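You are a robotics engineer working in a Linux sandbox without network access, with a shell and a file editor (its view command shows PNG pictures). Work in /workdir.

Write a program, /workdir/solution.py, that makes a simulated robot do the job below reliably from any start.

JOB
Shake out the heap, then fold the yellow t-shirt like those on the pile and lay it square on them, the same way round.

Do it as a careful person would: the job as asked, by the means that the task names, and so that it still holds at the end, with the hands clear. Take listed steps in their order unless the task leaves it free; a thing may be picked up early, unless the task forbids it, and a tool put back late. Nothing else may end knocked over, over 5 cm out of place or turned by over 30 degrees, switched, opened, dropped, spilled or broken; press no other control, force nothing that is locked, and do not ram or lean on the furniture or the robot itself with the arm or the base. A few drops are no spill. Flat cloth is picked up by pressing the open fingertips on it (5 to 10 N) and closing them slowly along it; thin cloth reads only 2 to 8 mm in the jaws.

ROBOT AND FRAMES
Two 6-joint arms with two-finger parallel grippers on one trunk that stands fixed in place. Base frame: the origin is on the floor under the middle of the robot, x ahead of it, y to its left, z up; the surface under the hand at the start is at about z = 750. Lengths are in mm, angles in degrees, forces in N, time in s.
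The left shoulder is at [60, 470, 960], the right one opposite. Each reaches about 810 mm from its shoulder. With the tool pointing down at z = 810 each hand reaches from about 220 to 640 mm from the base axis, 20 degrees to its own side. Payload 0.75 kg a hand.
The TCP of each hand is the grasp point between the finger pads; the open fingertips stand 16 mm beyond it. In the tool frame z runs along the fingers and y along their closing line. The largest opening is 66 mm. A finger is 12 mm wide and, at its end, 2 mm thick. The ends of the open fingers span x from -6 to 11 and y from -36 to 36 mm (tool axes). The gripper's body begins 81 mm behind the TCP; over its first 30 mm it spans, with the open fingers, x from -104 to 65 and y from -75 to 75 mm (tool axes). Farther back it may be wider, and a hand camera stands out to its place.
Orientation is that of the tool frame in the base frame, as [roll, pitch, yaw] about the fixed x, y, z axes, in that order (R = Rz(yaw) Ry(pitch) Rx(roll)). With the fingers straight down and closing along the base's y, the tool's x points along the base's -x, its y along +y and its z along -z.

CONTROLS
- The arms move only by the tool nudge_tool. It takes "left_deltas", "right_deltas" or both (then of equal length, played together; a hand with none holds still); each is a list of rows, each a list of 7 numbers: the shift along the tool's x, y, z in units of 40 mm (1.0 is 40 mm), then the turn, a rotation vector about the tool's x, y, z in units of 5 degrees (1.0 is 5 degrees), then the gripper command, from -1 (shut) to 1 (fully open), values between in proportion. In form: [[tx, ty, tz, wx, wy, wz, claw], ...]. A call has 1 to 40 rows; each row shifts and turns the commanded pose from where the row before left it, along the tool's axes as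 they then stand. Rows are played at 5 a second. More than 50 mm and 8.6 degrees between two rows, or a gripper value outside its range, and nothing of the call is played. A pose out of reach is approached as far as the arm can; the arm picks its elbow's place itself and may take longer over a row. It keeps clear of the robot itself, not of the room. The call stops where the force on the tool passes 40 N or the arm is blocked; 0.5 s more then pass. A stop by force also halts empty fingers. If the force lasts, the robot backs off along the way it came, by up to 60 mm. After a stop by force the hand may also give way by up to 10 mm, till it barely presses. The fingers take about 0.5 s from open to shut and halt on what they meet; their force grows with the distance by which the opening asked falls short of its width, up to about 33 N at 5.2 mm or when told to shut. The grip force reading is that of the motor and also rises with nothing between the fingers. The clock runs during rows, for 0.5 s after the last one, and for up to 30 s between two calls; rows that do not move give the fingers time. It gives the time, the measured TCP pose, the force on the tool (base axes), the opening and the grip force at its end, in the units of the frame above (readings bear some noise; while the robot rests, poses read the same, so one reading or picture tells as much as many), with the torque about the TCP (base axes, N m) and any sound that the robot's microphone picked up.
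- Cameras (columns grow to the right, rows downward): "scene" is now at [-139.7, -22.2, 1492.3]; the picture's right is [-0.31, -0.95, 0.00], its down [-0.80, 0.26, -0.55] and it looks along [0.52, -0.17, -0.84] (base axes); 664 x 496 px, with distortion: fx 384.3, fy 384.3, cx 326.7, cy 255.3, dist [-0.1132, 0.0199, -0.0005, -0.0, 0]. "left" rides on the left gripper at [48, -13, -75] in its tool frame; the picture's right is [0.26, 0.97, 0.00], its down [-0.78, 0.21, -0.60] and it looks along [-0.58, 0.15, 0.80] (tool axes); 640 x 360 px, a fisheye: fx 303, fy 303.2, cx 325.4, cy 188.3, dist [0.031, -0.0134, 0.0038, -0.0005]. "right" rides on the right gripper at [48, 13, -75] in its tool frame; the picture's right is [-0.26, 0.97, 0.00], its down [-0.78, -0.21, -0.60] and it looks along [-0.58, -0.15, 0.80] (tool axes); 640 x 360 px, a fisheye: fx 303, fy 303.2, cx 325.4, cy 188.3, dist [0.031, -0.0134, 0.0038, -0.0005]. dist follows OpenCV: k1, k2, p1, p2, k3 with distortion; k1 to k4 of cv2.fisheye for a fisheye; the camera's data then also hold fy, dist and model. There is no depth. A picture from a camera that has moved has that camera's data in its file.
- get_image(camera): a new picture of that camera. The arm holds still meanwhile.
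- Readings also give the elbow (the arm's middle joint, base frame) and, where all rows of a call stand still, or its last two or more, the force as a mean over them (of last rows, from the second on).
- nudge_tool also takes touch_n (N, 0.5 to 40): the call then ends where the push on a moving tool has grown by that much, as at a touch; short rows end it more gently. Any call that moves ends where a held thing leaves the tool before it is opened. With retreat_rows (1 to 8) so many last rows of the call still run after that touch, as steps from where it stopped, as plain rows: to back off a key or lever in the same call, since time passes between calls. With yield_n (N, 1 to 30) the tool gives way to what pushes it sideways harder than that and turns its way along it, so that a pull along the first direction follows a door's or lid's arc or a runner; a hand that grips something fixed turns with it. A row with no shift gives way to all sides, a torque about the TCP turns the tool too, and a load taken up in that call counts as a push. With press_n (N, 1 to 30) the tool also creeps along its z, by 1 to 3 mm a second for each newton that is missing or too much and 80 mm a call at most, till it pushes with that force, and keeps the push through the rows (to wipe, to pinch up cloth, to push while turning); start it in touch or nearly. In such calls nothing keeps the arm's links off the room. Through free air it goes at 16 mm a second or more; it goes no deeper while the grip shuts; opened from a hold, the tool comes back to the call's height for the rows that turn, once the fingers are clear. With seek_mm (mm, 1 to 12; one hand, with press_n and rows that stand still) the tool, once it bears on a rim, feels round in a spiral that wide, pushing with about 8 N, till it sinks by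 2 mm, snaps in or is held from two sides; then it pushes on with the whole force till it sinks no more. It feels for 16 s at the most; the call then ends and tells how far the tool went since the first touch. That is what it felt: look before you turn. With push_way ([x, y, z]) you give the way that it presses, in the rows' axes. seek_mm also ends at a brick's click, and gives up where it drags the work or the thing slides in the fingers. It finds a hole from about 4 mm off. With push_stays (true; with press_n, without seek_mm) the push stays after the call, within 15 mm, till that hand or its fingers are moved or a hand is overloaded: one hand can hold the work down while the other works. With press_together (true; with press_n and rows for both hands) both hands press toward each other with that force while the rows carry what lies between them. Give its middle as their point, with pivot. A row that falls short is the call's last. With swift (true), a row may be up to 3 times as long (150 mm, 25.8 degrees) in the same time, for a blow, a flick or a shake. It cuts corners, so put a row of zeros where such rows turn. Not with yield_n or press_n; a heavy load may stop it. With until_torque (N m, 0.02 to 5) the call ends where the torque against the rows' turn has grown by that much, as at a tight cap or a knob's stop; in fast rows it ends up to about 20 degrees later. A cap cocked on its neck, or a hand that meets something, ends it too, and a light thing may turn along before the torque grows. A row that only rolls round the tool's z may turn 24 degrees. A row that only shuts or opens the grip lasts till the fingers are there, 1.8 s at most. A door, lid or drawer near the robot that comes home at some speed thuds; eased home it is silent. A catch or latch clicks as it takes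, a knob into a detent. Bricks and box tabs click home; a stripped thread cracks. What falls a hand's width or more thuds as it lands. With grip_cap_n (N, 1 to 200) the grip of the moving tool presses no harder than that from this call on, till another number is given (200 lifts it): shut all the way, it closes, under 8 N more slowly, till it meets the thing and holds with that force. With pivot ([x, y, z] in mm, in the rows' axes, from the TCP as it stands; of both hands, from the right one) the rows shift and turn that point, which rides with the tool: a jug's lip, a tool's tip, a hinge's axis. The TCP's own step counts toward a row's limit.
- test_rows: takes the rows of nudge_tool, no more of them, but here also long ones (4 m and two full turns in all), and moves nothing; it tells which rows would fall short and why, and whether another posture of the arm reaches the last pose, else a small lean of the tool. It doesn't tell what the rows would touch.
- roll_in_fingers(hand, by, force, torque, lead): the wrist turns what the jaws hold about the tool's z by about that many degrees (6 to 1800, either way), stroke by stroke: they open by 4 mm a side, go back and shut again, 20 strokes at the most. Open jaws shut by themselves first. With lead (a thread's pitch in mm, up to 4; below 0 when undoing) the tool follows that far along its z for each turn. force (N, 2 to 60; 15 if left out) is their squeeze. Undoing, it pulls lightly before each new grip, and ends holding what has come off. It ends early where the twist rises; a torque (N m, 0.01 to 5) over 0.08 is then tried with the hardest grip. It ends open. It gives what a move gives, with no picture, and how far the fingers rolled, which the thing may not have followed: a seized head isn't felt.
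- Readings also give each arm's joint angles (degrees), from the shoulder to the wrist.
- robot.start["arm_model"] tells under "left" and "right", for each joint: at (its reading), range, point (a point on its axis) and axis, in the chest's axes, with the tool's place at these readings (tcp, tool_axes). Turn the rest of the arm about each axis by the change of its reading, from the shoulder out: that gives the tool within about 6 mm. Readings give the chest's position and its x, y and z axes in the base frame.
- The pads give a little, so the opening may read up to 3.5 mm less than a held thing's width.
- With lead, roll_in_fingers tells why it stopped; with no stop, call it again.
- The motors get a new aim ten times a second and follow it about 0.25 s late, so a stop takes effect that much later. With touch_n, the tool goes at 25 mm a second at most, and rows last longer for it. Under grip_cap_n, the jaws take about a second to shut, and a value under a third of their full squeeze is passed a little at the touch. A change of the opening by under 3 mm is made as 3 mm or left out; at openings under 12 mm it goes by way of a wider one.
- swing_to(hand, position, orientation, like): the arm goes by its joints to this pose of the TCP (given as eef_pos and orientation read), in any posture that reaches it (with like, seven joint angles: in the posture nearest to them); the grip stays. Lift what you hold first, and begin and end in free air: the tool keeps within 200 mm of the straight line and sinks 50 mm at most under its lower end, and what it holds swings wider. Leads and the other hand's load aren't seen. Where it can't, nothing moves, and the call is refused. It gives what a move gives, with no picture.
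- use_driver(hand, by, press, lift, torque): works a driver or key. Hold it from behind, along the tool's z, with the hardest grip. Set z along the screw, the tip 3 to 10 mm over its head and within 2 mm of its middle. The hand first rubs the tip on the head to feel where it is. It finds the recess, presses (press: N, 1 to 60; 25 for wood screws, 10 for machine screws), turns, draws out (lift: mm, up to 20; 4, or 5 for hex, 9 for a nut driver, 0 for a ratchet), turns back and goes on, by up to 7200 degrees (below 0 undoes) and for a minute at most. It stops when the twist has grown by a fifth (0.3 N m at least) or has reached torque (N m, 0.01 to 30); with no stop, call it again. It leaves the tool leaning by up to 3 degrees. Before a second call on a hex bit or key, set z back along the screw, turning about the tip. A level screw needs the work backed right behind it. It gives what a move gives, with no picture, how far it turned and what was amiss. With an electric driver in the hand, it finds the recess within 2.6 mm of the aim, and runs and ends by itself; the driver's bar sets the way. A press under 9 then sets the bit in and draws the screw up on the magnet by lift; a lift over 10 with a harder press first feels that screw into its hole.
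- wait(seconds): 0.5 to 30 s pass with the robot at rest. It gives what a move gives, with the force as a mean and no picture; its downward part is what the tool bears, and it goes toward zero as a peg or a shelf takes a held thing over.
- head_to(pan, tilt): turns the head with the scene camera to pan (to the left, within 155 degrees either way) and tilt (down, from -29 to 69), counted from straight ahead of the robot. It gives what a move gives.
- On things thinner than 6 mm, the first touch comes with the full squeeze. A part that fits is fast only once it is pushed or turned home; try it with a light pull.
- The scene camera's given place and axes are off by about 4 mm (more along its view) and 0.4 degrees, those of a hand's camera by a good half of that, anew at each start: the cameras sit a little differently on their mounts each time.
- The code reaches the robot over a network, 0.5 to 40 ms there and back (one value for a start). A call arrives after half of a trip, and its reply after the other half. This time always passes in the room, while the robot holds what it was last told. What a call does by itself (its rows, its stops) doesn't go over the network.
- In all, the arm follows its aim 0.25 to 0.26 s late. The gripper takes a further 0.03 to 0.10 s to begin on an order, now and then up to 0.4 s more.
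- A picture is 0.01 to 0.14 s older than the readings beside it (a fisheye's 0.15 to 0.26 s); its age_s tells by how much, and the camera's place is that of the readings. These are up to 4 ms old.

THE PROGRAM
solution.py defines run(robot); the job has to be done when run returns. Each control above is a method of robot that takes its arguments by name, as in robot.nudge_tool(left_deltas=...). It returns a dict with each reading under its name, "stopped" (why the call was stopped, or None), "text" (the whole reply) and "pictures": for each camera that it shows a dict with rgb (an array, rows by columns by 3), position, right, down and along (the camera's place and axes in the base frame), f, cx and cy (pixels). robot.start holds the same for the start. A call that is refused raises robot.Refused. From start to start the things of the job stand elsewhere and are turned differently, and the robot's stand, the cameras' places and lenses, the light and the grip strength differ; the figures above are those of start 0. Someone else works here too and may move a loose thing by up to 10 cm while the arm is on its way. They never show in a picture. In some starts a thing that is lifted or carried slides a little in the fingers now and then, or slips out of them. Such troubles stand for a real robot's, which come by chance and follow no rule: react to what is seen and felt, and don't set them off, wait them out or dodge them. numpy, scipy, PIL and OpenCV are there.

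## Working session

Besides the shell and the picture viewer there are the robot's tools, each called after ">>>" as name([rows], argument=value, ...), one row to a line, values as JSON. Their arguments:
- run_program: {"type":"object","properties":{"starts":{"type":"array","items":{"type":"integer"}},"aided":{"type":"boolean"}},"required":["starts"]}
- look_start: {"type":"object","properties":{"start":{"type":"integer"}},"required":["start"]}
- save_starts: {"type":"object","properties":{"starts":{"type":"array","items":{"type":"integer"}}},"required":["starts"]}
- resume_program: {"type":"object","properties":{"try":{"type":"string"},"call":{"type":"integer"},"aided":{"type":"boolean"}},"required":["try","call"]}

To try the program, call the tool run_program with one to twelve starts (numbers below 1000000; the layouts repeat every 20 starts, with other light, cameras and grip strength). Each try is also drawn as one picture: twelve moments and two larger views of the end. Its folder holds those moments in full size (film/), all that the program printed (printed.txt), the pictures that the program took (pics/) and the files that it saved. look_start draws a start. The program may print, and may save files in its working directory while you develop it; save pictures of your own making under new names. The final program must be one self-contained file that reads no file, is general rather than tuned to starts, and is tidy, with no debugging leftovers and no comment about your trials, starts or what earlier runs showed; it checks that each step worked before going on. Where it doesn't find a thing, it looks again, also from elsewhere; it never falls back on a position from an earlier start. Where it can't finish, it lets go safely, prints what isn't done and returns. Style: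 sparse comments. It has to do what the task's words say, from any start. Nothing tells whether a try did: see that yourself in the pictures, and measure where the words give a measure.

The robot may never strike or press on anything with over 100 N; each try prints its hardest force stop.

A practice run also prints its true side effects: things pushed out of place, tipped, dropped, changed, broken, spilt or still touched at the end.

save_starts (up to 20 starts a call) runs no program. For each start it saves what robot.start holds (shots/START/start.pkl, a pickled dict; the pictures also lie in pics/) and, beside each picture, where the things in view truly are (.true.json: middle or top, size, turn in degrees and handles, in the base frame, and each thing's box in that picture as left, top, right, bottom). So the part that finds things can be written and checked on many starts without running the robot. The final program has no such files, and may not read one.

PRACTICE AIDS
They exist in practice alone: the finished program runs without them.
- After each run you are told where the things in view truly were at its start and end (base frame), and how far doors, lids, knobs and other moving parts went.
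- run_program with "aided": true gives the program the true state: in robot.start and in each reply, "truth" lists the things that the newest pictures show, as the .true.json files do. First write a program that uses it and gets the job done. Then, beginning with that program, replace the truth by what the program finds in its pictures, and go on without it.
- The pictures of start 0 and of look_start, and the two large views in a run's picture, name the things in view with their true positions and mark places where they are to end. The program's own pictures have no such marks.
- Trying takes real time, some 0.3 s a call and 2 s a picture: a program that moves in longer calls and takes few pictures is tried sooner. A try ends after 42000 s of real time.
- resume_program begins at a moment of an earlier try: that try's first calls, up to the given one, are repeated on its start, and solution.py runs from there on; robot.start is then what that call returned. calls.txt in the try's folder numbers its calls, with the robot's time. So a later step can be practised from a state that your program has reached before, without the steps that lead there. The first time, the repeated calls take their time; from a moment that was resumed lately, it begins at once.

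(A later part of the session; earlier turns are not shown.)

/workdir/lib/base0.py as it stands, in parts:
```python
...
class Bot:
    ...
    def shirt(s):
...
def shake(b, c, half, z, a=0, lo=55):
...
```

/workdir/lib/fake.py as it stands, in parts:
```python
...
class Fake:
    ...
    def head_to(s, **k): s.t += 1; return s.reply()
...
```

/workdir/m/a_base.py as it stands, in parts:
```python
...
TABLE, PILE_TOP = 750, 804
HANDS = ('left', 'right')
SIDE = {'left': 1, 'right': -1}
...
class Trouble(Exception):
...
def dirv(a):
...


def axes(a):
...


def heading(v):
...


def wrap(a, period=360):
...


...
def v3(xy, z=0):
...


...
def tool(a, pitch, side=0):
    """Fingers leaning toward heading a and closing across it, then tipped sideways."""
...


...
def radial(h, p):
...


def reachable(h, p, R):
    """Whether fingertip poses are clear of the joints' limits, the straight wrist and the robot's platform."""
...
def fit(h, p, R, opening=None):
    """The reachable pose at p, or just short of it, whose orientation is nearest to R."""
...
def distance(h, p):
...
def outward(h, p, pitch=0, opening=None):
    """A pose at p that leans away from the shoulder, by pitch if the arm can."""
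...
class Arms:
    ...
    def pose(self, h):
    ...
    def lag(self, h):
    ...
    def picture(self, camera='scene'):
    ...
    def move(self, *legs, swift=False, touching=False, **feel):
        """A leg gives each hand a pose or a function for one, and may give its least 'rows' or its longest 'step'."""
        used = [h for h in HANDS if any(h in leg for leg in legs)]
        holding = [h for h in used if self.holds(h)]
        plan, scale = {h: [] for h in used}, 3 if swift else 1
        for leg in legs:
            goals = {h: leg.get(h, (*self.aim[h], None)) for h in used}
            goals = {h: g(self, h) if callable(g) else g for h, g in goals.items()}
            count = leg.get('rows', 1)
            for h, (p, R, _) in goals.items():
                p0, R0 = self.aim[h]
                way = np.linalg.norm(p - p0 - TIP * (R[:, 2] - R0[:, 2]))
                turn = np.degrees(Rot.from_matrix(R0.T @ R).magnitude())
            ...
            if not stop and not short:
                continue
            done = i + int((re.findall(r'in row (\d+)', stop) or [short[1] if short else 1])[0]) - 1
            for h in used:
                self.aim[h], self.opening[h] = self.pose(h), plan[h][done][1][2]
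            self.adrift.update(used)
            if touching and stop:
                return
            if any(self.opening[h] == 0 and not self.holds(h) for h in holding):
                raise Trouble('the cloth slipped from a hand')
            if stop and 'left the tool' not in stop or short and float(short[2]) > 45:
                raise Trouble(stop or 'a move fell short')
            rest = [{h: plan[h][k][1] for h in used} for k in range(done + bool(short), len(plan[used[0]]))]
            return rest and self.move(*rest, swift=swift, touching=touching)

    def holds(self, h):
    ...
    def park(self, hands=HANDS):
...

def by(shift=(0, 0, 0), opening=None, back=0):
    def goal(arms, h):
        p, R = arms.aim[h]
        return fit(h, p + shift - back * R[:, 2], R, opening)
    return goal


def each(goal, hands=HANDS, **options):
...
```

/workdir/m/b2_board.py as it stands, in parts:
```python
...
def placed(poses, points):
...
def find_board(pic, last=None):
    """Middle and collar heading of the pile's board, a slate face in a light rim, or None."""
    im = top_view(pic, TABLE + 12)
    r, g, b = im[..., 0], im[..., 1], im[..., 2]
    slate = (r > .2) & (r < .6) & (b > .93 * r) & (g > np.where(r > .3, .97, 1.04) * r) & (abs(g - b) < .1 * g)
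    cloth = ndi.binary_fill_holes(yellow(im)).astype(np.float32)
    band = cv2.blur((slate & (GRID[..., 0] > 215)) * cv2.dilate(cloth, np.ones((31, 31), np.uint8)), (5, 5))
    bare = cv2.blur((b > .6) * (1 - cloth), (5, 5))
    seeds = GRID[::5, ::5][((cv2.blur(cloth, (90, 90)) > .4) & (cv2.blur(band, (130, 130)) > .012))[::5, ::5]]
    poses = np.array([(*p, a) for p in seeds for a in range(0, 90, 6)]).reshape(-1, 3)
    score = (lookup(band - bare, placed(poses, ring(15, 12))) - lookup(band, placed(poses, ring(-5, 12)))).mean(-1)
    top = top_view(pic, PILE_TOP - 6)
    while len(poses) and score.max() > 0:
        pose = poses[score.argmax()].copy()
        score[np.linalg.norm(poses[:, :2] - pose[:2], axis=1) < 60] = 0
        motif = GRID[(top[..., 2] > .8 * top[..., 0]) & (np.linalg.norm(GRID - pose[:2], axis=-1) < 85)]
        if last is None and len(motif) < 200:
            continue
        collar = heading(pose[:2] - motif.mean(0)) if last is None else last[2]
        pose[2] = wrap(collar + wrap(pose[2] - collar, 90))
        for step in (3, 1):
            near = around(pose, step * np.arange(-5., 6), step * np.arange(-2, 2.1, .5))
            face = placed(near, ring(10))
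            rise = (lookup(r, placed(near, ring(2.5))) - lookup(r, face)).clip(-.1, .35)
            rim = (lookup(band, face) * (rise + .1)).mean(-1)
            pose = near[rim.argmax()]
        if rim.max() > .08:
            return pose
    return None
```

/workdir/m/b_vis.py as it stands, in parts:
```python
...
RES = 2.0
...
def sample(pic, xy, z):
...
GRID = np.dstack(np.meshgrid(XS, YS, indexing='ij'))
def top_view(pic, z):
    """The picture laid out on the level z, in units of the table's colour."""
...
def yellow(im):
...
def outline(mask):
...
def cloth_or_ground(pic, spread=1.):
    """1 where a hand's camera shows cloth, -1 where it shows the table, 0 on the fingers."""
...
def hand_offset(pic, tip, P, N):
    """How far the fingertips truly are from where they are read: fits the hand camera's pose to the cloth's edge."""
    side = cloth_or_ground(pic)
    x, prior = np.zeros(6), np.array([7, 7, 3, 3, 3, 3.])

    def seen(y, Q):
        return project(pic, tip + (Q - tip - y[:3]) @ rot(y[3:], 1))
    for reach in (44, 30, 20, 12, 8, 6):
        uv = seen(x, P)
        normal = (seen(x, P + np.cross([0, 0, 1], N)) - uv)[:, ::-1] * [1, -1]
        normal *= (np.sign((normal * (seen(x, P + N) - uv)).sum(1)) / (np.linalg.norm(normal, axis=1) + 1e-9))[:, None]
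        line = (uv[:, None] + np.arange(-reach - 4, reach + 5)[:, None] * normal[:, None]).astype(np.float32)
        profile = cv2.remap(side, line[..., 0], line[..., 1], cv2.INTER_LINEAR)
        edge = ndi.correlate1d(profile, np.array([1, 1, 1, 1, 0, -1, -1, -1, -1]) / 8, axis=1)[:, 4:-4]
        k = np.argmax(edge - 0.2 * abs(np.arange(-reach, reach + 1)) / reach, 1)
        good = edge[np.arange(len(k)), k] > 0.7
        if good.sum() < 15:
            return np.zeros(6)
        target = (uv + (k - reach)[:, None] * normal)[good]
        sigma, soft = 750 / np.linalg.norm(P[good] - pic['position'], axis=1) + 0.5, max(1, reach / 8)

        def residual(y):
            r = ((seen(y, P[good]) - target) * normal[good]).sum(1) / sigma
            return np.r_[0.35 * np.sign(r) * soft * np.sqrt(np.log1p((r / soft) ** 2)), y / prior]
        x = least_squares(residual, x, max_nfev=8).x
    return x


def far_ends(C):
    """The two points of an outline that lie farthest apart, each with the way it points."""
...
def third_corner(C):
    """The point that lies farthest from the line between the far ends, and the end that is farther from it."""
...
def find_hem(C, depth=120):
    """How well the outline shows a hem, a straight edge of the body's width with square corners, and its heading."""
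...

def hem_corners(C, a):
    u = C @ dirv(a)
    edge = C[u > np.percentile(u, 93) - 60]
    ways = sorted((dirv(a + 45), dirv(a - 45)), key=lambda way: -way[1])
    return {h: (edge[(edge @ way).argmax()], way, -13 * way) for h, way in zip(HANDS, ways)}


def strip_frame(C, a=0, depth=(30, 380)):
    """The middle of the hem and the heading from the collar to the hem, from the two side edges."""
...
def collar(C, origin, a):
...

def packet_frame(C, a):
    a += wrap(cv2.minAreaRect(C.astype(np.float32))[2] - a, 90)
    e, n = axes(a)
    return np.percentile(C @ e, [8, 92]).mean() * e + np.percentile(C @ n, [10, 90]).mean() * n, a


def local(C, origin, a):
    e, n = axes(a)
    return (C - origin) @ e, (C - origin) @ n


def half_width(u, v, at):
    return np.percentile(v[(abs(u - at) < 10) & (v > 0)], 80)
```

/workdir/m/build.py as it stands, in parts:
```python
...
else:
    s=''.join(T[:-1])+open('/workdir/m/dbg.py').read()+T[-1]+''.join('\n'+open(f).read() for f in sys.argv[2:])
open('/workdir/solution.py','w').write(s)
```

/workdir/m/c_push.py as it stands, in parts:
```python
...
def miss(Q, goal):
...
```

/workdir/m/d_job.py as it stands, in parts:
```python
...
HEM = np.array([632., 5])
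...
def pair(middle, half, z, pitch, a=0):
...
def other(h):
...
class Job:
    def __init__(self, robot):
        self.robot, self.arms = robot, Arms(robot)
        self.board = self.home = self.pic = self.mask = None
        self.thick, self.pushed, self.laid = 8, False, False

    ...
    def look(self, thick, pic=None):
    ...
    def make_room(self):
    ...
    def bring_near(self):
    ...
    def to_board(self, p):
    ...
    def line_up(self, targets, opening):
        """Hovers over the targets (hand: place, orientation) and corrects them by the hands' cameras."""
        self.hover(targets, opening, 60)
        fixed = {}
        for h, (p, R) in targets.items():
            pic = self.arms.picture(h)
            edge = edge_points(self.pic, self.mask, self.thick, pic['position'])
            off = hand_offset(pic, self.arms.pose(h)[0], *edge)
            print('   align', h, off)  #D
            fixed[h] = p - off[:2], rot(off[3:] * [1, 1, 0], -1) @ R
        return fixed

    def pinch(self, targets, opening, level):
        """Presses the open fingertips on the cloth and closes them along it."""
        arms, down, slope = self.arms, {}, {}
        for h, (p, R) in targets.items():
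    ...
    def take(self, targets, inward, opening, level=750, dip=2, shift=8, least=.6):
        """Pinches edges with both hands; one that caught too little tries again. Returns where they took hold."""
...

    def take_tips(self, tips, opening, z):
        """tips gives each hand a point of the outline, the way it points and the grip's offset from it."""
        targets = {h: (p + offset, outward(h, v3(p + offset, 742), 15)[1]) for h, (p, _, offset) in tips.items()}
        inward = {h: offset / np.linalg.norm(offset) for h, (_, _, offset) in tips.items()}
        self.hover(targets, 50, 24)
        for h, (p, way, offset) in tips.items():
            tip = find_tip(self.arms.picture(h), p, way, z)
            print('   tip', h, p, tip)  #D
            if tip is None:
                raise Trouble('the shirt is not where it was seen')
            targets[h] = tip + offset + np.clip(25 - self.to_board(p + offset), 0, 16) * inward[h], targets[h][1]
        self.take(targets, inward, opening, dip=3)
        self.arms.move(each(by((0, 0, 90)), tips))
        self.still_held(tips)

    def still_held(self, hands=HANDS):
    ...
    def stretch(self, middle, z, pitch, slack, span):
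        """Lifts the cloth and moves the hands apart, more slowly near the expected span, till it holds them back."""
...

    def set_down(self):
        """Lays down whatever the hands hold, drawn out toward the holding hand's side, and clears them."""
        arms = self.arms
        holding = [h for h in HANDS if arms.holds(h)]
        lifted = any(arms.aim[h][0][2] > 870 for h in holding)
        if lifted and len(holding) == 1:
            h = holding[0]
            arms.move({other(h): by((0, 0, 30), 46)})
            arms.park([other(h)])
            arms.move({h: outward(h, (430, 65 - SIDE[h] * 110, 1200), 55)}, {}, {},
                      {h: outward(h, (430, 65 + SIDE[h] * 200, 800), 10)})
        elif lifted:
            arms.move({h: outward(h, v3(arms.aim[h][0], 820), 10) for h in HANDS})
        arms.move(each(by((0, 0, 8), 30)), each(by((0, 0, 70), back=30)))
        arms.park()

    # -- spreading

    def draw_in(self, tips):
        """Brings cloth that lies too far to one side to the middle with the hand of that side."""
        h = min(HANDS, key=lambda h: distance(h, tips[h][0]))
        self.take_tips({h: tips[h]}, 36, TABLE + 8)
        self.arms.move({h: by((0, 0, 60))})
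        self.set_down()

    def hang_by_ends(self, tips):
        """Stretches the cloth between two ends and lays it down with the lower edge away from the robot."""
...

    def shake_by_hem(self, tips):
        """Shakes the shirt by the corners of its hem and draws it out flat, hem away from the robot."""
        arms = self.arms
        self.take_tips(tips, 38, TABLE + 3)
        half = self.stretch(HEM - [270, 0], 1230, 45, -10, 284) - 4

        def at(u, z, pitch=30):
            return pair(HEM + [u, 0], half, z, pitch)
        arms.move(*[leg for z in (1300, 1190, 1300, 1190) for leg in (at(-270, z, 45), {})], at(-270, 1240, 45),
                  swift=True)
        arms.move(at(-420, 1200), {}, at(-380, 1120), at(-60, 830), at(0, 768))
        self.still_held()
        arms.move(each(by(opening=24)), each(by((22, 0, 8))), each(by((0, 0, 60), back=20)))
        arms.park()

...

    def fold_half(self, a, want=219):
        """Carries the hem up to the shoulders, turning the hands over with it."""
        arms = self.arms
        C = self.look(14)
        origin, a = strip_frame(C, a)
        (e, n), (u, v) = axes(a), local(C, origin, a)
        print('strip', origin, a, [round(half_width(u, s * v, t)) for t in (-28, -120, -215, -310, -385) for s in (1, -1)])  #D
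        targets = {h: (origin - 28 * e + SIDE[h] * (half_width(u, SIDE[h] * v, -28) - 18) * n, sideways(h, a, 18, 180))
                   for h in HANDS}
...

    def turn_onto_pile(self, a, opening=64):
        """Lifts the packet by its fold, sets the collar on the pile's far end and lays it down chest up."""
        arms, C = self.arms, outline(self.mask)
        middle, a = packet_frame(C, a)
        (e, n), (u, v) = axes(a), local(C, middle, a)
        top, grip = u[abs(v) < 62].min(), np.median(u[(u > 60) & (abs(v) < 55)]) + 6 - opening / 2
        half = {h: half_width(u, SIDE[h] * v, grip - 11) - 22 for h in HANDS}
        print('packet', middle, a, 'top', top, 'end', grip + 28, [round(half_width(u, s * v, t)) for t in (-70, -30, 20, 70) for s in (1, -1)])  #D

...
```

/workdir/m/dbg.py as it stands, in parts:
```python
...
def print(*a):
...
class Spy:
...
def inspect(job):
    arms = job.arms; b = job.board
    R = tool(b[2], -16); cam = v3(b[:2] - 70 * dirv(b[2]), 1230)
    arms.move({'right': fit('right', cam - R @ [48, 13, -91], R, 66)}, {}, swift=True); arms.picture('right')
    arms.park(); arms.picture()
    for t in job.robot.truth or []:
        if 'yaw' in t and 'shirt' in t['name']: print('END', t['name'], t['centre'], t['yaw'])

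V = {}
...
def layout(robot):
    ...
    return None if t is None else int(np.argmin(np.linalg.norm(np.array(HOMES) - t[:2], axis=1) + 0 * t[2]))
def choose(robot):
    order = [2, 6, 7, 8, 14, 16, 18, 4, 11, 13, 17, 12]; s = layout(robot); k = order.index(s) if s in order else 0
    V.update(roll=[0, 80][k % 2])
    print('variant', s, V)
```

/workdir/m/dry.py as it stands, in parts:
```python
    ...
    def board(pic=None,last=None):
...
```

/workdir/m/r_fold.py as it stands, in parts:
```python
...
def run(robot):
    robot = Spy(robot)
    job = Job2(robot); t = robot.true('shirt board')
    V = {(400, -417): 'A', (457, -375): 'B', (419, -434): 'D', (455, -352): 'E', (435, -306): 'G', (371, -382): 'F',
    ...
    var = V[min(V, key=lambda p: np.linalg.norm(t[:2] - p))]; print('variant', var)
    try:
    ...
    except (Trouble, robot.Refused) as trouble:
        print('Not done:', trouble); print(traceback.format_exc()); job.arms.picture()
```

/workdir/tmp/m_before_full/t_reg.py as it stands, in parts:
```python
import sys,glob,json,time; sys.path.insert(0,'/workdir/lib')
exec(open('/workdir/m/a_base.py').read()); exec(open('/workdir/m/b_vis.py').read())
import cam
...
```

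View /workdir/tmp/o.png

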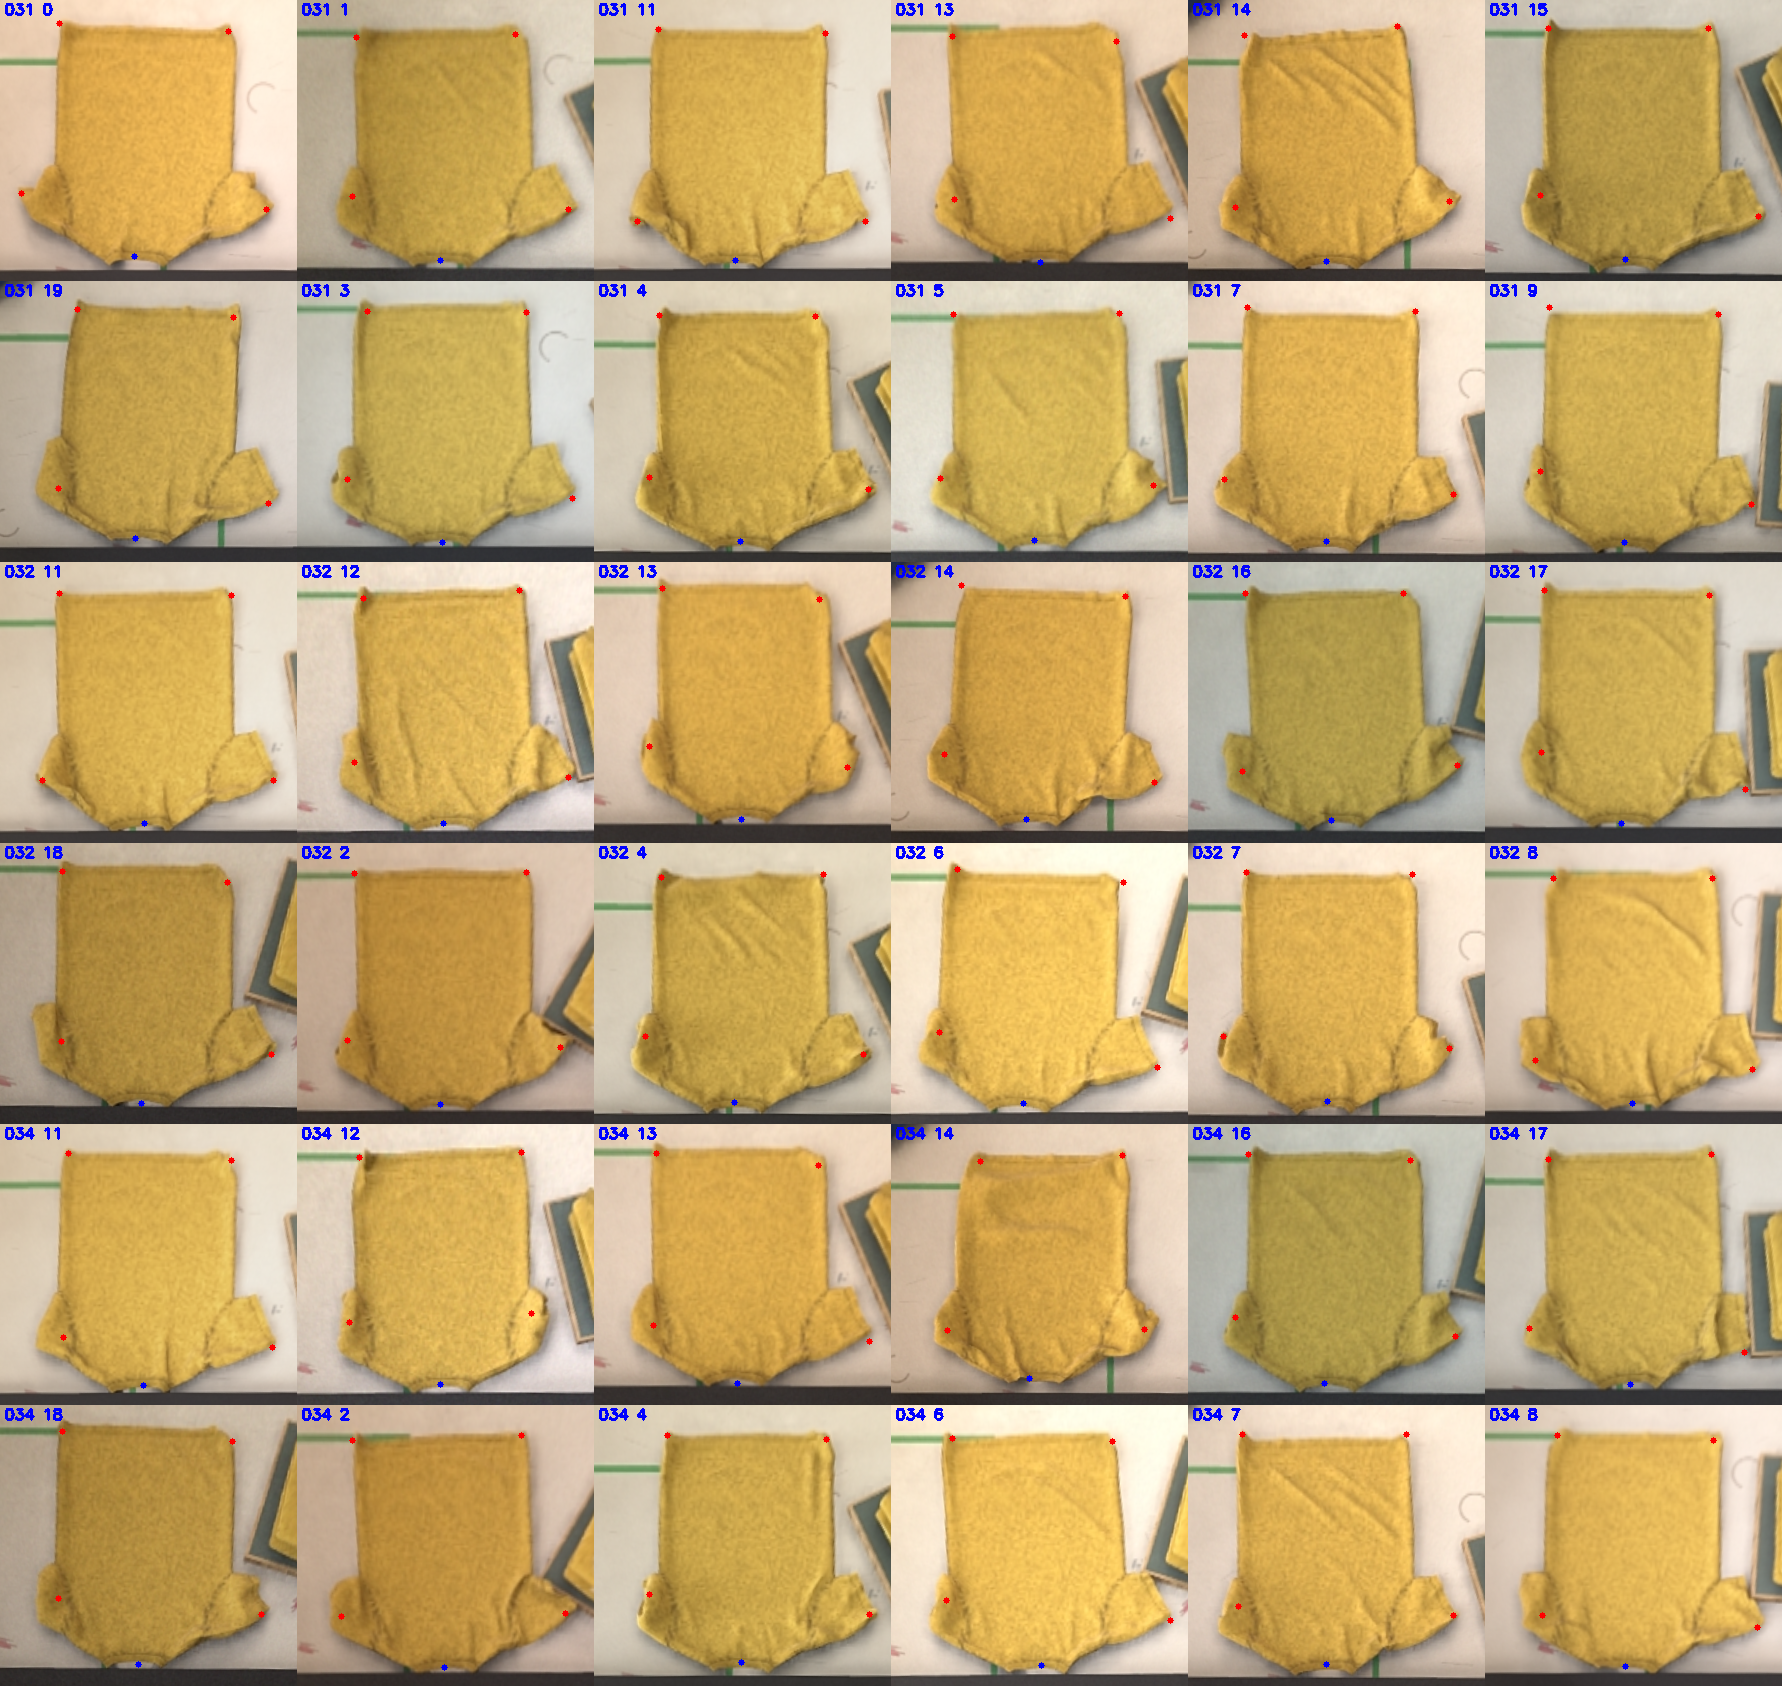

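```bash
cd /workdir && grep -h -E '!!!|NOROOM|Error' tmp/plan[14].txt; cp m/d_job.py m/d_job_034.bak && python3 - <<'E'
p='/workdir/m/a_base.py'; s=open(p).read()
s=s.replace('''        holding = [h for h in used if self.holds(h)]
''','').replace('''            if any(self.opening[h] == 0 and not self.holds(h) for h in holding):
                raise Trouble('the cloth slipped from a hand')
''','')
s=s.replace("return rest and self.move(*rest, swift=swift, touching=touching)","return rest and self.move(*rest, swift=swift, touching=touching, **feel)")
open(p,'w').write(s)

p='/workdir/m/b_vis.py'; s=open(p).read()
s=s.replace('''        if good.sum() < 15:
            return np.zeros(6)
''','''        if good.sum() < 15:
            return None
''')
s=s.replace('''def hem_corners(C, a):
    u = C @ dirv(a)
    edge = C[u > np.percentile(u, 93) - 60]
    ways = sorted((dirv(a + 45), dirv(a - 45)), key=lambda way: -way[1])
''','''def end_corners(C, a, apart=45):
    u = C @ dirv(a)
    edge = C[u > np.percentile(u, 93) - 60]
    ways = sorted((dirv(a + apart), dirv(a - apart)), key=lambda way: -way[1])
''')
a=s.index("def packet_frame"); b=s.index("def local(")
s=s[:a]+'''def packet_frame(C, a):
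    """The collar of a folded shirt and the heading from there to the middle of the fold."""
    a += wrap(cv2.minAreaRect(C.astype(np.float32))[2] - a, 90)
    neck = collar(C, C.mean(0), a)
    u, v = local(C, neck, a)
    near_fold = v[abs(u - u.max() + 45) < 15]
    return neck, a + heading([u.max() - 45, np.percentile(near_fold, [15, 85]).mean()])


'''+s[b:]
s=s.replace('''    return np.percentile(v[(abs(u - at) < 10) & (v > 0)], 80)
''','''    return np.percentile(np.r_[0, v[(abs(u - at) < 10) & (v > 0)]], 80)


def motif(pic, z, middle, radius):
    """The points of the white print near middle."""
    im = top_view(pic, z)
    cloth = yellow(im)
    inside = ndi.binary_fill_holes(cloth) & (cloth == 0) & (im[..., 2] > .8 * im[..., 0])
    return GRID[inside & (np.linalg.norm(GRID - middle, axis=-1) < radius)]
''')
open(p,'w').write(s.rstrip('\n')+'\n')

p='/workdir/m/b2_board.py'; s=open(p).read()
s=s.replace("        motif = GRID[","        white = GRID[").replace("len(motif)","len(white)").replace("motif.mean(0)","white.mean(0)").replace("        collar = heading","        far_end = heading").replace("wrap(collar + wrap(pose[2] - collar, 90))","wrap(far_end + wrap(pose[2] - far_end, 90))")
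open(p,'w').write(s)

p='/workdir/m/d_job.py'; s=open(p).read()
s=s.replace('''            print('   align', h, off)  #D
''','''            print('   align', h, off)  #D
            if off is None:
                if not self.doubted:
                    self.doubted = True
                    raise Trouble('the shirt is not where it was seen')
                off = np.zeros(6)
''')
s=s.replace("self.thick, self.pushed, self.laid = 8, False, False","self.thick, self.pushed, self.laid, self.doubted = 8, False, False, False")
s=s.replace("def take_tips(self, tips, opening, z):","def take_tips(self, tips, opening, z, pitch=15):").replace("outward(h, v3(p + offset, 742), 15)[1])","outward(h, v3(p + offset, 742), pitch)[1])")
a=s.index("    def set_down(self):"); b=s.index("    # -- spreading")
s=s[:a]+'''    def set_down(self):
        """Lays down whatever the hands hold, drawn out on the middle of the table, and clears them."""
        arms = self.arms
        holding = [h for h in HANDS if arms.holds(h)]
        lifted = any(arms.aim[h][0][2] > 870 for h in holding)
        if lifted and len(holding) == 1:
            h = holding[0]
            arms.withdraw([other(h)])
            arms.move({h: outward(h, (430, 65 - SIDE[h] * 110, 1200), 55)}, {}, {},
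                      {h: outward(h, (430, 65 + SIDE[h] * 200, 800), 10)})
        elif lifted:
            half = np.linalg.norm(arms.aim['left'][0] - arms.aim['right'][0]) / 2
            arms.move(pair((540, 40), half, 1130, 50), pair((300, 40), half, 800, 35))
        arms.withdraw()

    def twice(self, step, *args):
        try:
            return step(*args)
        except Trouble as trouble:
            print('Trying again:', trouble)
            print(traceback.format_exc())  #D
            self.set_down()
        return step(*args)

'''+s[b:]
a=s.index("    def shake_by_hem"); b=s.index("    def fold_half(")
s=s[:a]+'''    def shake(self, half):
        def at(z):
            return pair(HEM - [270, 0], half, z, 45)
        self.arms.move(*[leg for z in (1300, 1190, 1300, 1190) for leg in (at(z), {})], at(1240), swift=True)

    def shake_by_hem(self, tips):
        """Shakes the shirt by the corners of its hem and draws it out flat, hem away from the robot."""
        arms = self.arms
        self.take_tips(tips, 38, TABLE + 3)
        half = self.stretch(HEM - [270, 0], 1230, 45, -10, 284) - 4
        self.shake(half)

        def at(u, z):
            return pair(HEM + [u, 0], half, z, 30)
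        arms.move(at(-420, 1200), {}, at(-380, 1120), at(-60, 830), at(0, 768))
        self.still_held()
        arms.move(each(by(opening=24)), each(by((22, 0, 8))), each(by((0, 0, 60), back=20)))
        arms.park()

    def shake_by_collar(self, a):
        """Opens a badly folded shirt again and lays it down with the hem away from the robot."""
        arms, half = self.arms, 54
        self.take_tips(end_corners(self.look(8), a + 180, 20), 28, TABLE + 4, 38)
        arms.move(pair(HEM - [270, 0], half, 1230, 45))
        self.shake(half)
        arms.move(pair((610, HEM[1]), half, 1170, 60), {}, pair((590, HEM[1]), half, 1090, 55),
                  pair((275, HEM[1]), half, 790, 40))
        self.still_held()
        arms.withdraw()

    def spread(self):
        """Returns the frame of the shirt once it lies flat on its front."""
        def within_reach(tips):
            return all(distance(h, p) < 735 for h, (p, _, _) in tips.items())
        hung, patience = False, 2
        for _ in range(12):
            self.make_room()
            C = outline(self.mask)
            score, a = find_hem(C)
            again, hung, face_up = hung, False, False
            print('hem', score * 100, a, 'area', self.mask.sum() * RES ** 2 / 1000)  #D
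            if score > .75:
                C = self.look(8, self.pic)
                origin, b = strip_frame(C, a, (30, 180))
                (u, v), area = local(C, origin, b), self.mask.sum() * RES ** 2
                face_up = len(motif(self.pic, TABLE + 4, origin - 270 * dirv(b), 90)) > 400
                if not face_up and u.min() < -400 and area > 124000 and abs(b) < 10 and np.linalg.norm(origin - HEM) < 40:
                    if area > 133000 and half_width(u, v, -20) + half_width(u, -v, -20) > 288 or not patience:
                        return origin, b
                    patience -= 1
            try:
                if face_up:
                    self.draw_in(far_ends(C))
                elif score > .75 and within_reach(end_corners(C, a)):
                    self.shake_by_hem(end_corners(C, a))
                elif again and within_reach(third_corner(C)):
                    self.hang_by_ends(third_corner(C))
                elif within_reach(far_ends(C)):
                    self.hang_by_ends(far_ends(C))
                    hung = True
                else:
                    self.draw_in(far_ends(C))
            except Trouble as trouble:
                print('Trying again:', trouble)
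                print(traceback.format_exc())  #D
                self.set_down()
        raise Trouble('the shirt would not lie flat')

    # -- folding

    def edge(self, h, origin, a):
        """The shirt's heading and its outline along that heading and out toward the hand's side."""
        C = self.look(8)
        a = heading(origin - collar(C, origin, a))
        u, v = local(C, origin, a)
        print('measure', a, [round(half_width(u, s * v, t)) for t in (-35, -120, -215, -290, -330, -385) for s in (1, -1)])  #D
        if abs(np.percentile(u, 92)) > 30 or u.min() > -385:
            raise Trouble('the shirt no longer lies straight')
        return a, u, SIDE[h] * v

    def turn_in(self, side, a, grips):
        """Turns in the edge on one side; grips gives hands a place on it, the way to go and how high to lift."""
        arms, n = self.arms, SIDE[side] * dirv(a + 90)
        pitches, targets = np.array([tool(a, t) for t in range(41)]), {}
        for h, (p, way, _) in grips.items():
            upright = pitches[reachable(h, v3(p + way, 770), pitches).argmax()]
            targets[h] = p, upright if h == side else outward(h, v3(p, 742))[1]
        targets = self.line_up(targets, 32)
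        G = self.take(targets, each(-n), 32)

        def at(h, f, rise, z):
            p = v3(G[h] + f * grips[h][1], z + rise * grips[h][2])
            return fit(h, p, targets[h][1]) if h == side else outward(h, p, 22)
        arms.move(*[dict({h: at(h, *point) for h in grips}, step=30)
                    for point in ((.12, .6, 752), (.4, 1, 755), (.7, .95, 755), (1, 0, 768))])
        across = [h for h in grips if h != side]
        arms.move(each(by(opening=22), grips), each(by(v3(-15 * n, 12)), across), each(by(v3(-25 * n, 35)), across),
                  {h: by(v3(-28 * n, 5 if h == side else 30)) for h in grips}, {side: by((0, 0, 80))})
        arms.park()

    def fold_side(self, side, origin, a):
        """Folds one side in: the hand of that side takes the hem's corner, the other one the sleeve."""
        a, u, v = self.edge(side, origin, a)
        e, n, near = dirv(a), SIDE[side] * dirv(a + 90), other(side)
        hem, sleeve = half_width(u, v, -35) - 4, min(half_width(u, v, V['u']) - 12, 218)
        if min(hem, sleeve) > 125:
            p = origin + V['u'] * e + sleeve * n
            while sleeve > 150 and (distance(near, p) > 728 or self.to_board(p) < 14):
                sleeve, p = sleeve - 2, p - 2 * n
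            print('fold', side, hem, sleeve)  #D
            self.turn_in(side, a, {side: (origin - 30 * e + hem * n, (180 - 2 * hem) * n + 8 * e, min(.85 * (hem - 89), 62)),
                                   near: (p, (V['end'] - 2 * sleeve) * n, .65 * (sleeve - 84))})

    def tuck_in(self, side, origin, a):
        """Turns in what still stands out on one side, and returns the shirt's heading."""
        for _ in range(3):
            a, u, v = self.edge(side, origin, a)
            width, at = max((half_width(u, v, at), at) for at in (-30, *range(-350, -269, 10)))
            if width < 102:
                break
            n = SIDE[side] * dirv(a + 90)
            print('tuck', side, width, at)  #D
            self.turn_in(side, a, {side: (origin + at * dirv(a) + (width - 6) * n, -max(2 * width - 190, 42) * n,
                                          max(.8 * (width - 100), 24))})
        return a

'''+s[b:]
a=s.index("    def turn_onto_pile")
s=s[:a]+'''    def packet_is_neat(self, a):
        C = self.look(24)
        u, v = local(C, *packet_frame(C, a))
        widths = np.array([[half_width(u, s * v, at) for at in range(50, 200, 15)] for s in (1, -1)])
        print('neat', u.max() + 8, widths.round().astype(int).tolist())  #D
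        return 205 < u.max() + 8 < 255 and 66 < widths.min() and widths.max() < 108

    def turn_onto_pile(self, a, opening=64):
        """Lifts the packet by its fold, sets the collar on the pile's far end and lays it down chest up."""
        arms, C = self.arms, self.look(24)
        neck, a = packet_frame(C, a)
        (e, n), (u, v) = axes(a), local(C, neck, a)
        if not 180 < u.max() < 270:
            raise Trouble('the shirt no longer lies folded')

        def hand(h, a, side=0):
            return tool(a - SIDE[h] * 90, 26 + 4 * SIDE[h], SIDE[h] * side)
        seen = {}
        for h in HANDS:
            grip = np.median(u[(u > u.max() - 45) & (abs(SIDE[h] * v - 40) < 22)]) + 6 - opening / 2
            seen[h] = neck + grip * e + SIDE[h] * (half_width(u, SIDE[h] * v, grip - 11) - 22) * n
        targets = self.line_up({h: (seen[h], hand(h, a)) for h in HANDS}, opening)
        self.take(targets, each(-e), opening, 757, dip=4, shift=-5, least=4.8)
        error = {h: targets[h][0] - seen[h] for h in HANDS}
        held = {h: local(arms.pose(h)[0][:2] - error[h], neck - 8 * e, a) for h in HANDS}
        print('packet', neck, a, 'held', np.array([held[h] for h in HANDS]).ravel(), 'error', np.ravel(list(error.values())))  #D
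        trim = each(np.zeros(3))

        def at(frame, u, back, z, rise, side=0, opening=None):
            """back and rise count in lengths of the packet from the collar to each hand."""
            leg = {'step': 36}
            for h, (length, across) in held.items():
                p = placed(frame, np.array([[u - back * length, across + 7 * SIDE[h]]]))[0] + error[h]
                leg[h] = fit(h, v3(p, z + rise * length) + trim[h], hand(h, frame[2], side), opening)
            return leg

        def make_up():
            self.still_held()
            n = v3(dirv(self.board[2] + 90))
            squeeze = (arms.lag('left') - arms.lag('right')) @ n / 2
            trim.update({h: SIDE[h] * squeeze * n - arms.lag(h) for h in HANDS})
        table = np.r_[neck - 8 * e, a]
        arms.move(*[at(table, 0, f - 1, z, rise) for f, z, rise in ((.02, 800, 0), (.25, 765, .65), (.6, 775, 1), (.6, 850, 1))])
        self.still_held()
        arms.move(at(self.board, 138, 0, 865, 1), {}, {}, at(self.board, 136, 0, 835, 1))
        moved = find_board(arms.picture(), self.board)
        print('at hang', moved, self.board)  #D
        if moved is not None and miss(moved, self.board) > 25:
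            self.board = moved
            arms.move(at(self.board, 136, 0, 835, 1))
        make_up()
        arms.move(at(self.board, 136, 0, 822, 1), at(self.board, 138, .18, 820, .88, 1), at(self.board, 139, .32, 820, .78, 2))
        make_up()
        arms.move(*[at(self.board, 145, f, 820, rise, 8 * f) for f, rise in ((.5, .66), (.78, .33))])
        make_up()
        arms.move(*[at(self.board, 145, f, 820, rise, 8 * f) for f, rise in ((.94, .08), (1, .03))])
        arms.picture()  #D
        self.laid = True
        trim.update({h: trim[h] * [1, 1, 0] for h in HANDS})
        arms.move(dict(at(self.board, 117, 1, 838, 0, 0, opening), rows=4), at(self.board, 115, 1, 850, 0),
                  dict(at(self.board, 70, 1, 850, 0), step=16), at(self.board, 70, 1, 940, 0))
        arms.park()

    def check_pile(self):
        """Looks at the pile from above: it should show the print and be no larger than one folded shirt."""
        arms, pile = self.arms, self.board
        R = tool(pile[2] - 90, -16)
        eye = v3(pile[:2] + 50 * dirv(pile[2] + 90), 1230)
        arms.move({'right': fit('right', eye - R @ [48, 13, -91], R, 66)}, {}, swift=True)
        pic = arms.picture('right')
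        arms.park()
        d = np.dstack(np.meshgrid(*[np.arange(-220., 220, RES)] * 2))
        cloth = sample(dict(pic, rgb=cloth_or_ground(pic)), placed(pile, d), PILE_TOP + 18) > .5
        cloth = ndi.binary_opening(cloth, np.ones((5, 5)))
        size = sorted(cv2.minAreaRect(d[cloth].astype(np.float32))[1]) if cloth.any() else (0, 0)
        print('size', np.array(size), 'print', len(motif(self.pic, PILE_TOP + 30, pile[:2], 110)))  #D
        if not (164 < size[0] < 235 and 204 < size[1] < 275) or len(motif(self.pic, PILE_TOP + 30, pile[:2], 110)) < 400:
            raise Trouble('the shirt does not lie square on the pile')

    def fold_and_lay(self):
        self.robot.head_to(pan=0, tilt=50)
        self.arms.park()
        for last in (False, False, True):
            origin, a = self.spread()
            try:
                for step in (self.fold_side, self.tuck_in):
                    for side in ('right', 'left'):
                        a = self.twice(step, side, origin, a) or a
                a = self.twice(self.fold_half, a)
                if not (self.packet_is_neat(a) and not V.pop('redo', 0) or last):
                    print('Trying again: the fold is not neat')
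                    self.twice(self.shake_by_collar, a)
                    continue
                self.bring_near()
                return self.twice(self.turn_onto_pile, a)
            except Trouble as trouble:
                if last or self.laid:
                    raise
                print('Trying again:', trouble)
                print(traceback.format_exc())  #D
                self.set_down()


def run(robot):
    robot = Spy(robot)  #D
    job = Job(robot)
    choose(robot)  #D
    for step in (job.fold_and_lay, job.push_back, job.check_pile):
        try:
            step()
        except (Trouble, robot.Refused) as trouble:
            print('Not done:', trouble)
            print(traceback.format_exc())  #D
            try:
                job.set_down()
            except (Trouble, robot.Refused):
                job.arms.withdraw()
    inspect(job)  #D
'''
open(p,'w').write(s)

p='/workdir/m/a_base.py'; s=open(p).read()
s=s.replace('''

def by(shift''','''
    def withdraw(self, hands=HANDS):
        """Lets go and parks; a hand that is held up tries again after the other one."""
        self.move(each(by((0, 0, 4), 32), hands, rows=2), touching=True)
        for h in [*hands, *hands]:
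            if self.aim[h][0][2] < 870:
                self.move({h: by(v3(-20 * dirv(radial(h, self.aim[h][0])), 90), back=40)}, touching=True)
        self.park(hands)


def by(shift''')
open(p,'w').write(s)

p='/workdir/m/dbg.py'; s=open(p).read()
a=s.index("    arms = job.arms; b"); b=s.index("    for t in job.robot.truth")
s=s[:a]+"    job.arms.picture()\n"+s[b:]
a=s.index("def choose")
s=s[:a]+'''def choose(robot):
    s = layout(robot)
    V.update(u=-330, end=242 if s in (0, 1, 3, 5, 7, 9) else 232, redo=int(s in (0, 9, 19, 4)))
    print('variant', s, V)
'''
open(p,'w').write(s)
E
sed -n '/def fold_half/,/def packet_is_neat/p' m/d_job.py | head -8; grep -n "hem_corners\|flat_frame" m/[a-d]*.py
```

```text
    def fold_half(self, a, want=219):
        """Carries the hem up to the shoulders, turning the hands over with it."""
        arms = self.arms
        C = self.look(14)
        origin, a = strip_frame(C, a)
        (e, n), (u, v) = axes(a), local(C, origin, a)
        print('strip', origin, a, [round(half_width(u, s * v, t)) for t in (-28, -120, -215, -310, -385) for s in (1, -1)])  #D
        targets = {h: (origin - 28 * e + SIDE[h] * (half_width(u, SIDE[h] * v, -28) - 18) * n, sideways(h, a, 18, 180))
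```

```bash
cd /workdir; ls; ls m; wc -l m/*.py; cat m/build.py
```

```text
lib
m
pics
runs
shots
solution.py
start0
tmp
a_base.py
b2_board.py
b_vis.py
build.py
c_push.py
d_job.py
d_job_029.bak
d_job_032.bak
d_job_034.bak
dbg.py
dry.py
dry6.py
dry7.py
dry8.py
dry9.py
fake.py
hang.py
hang2.py
lab.py
pic.py
r_fold.py
r_probe.py
r_push.py
r_t5.py
raw.py
reg.py
res.py
seq.py
sk.py
st.py
t_back.py
t_board.py
t_board2.py
t_flat.py
t_plan.py
t_reg.py
t_table.py
t_tilt.py
t_tip.py
tv.py
x10.py
x11.py
x6.py
x7.py
x8.py
x9.py
   234 m/a_base.py
    53 m/b2_board.py
   244 m/b_vis.py
     8 m/build.py
   120 m/c_push.py
   499 m/d_job.py
    52 m/dbg.py
    35 m/dry.py
    19 m/dry6.py
    20 m/dry7.py
    19 m/dry8.py
    19 m/dry9.py
    23 m/fake.py
    28 m/hang.py
    26 m/hang2.py
    14 m/lab.py
    21 m/pic.py
   106 m/r_fold.py
    14 m/r_probe.py
    18 m/r_push.py
     8 m/r_t5.py
    15 m/raw.py
    45 m/reg.py
    38 m/res.py
    29 m/seq.py
    18 m/sk.py
    13 m/st.py
    11 m/t_back.py
    16 m/t_board.py
    11 m/t_board2.py
    15 m/t_flat.py
    30 m/t_plan.py
    21 m/t_reg.py
    15 m/t_table.py
    20 m/t_tilt.py
    26 m/t_tip.py
    15 m/tv.py
   135 m/x10.py
   133 m/x11.py
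   106 m/x6.py
   105 m/x7.py
    81 m/x8.py
   130 m/x9.py
  2608 total
import sys
parts=['a_base','b_vis','b2_board','c_push','d_job']
T=[open(f'/workdir/m/{p}.py').read() for p in parts]
if sys.argv[1]=='final':
    s='\n'.join(l for l in ''.join(T).split('\n') if not l.endswith('#D'))
else:
    s=''.join(T[:-1])+open('/workdir/m/dbg.py').read()+T[-1]+''.join('\n'+open(f).read() for f in sys.argv[2:])
open('/workdir/solution.py','w').write(s)
```

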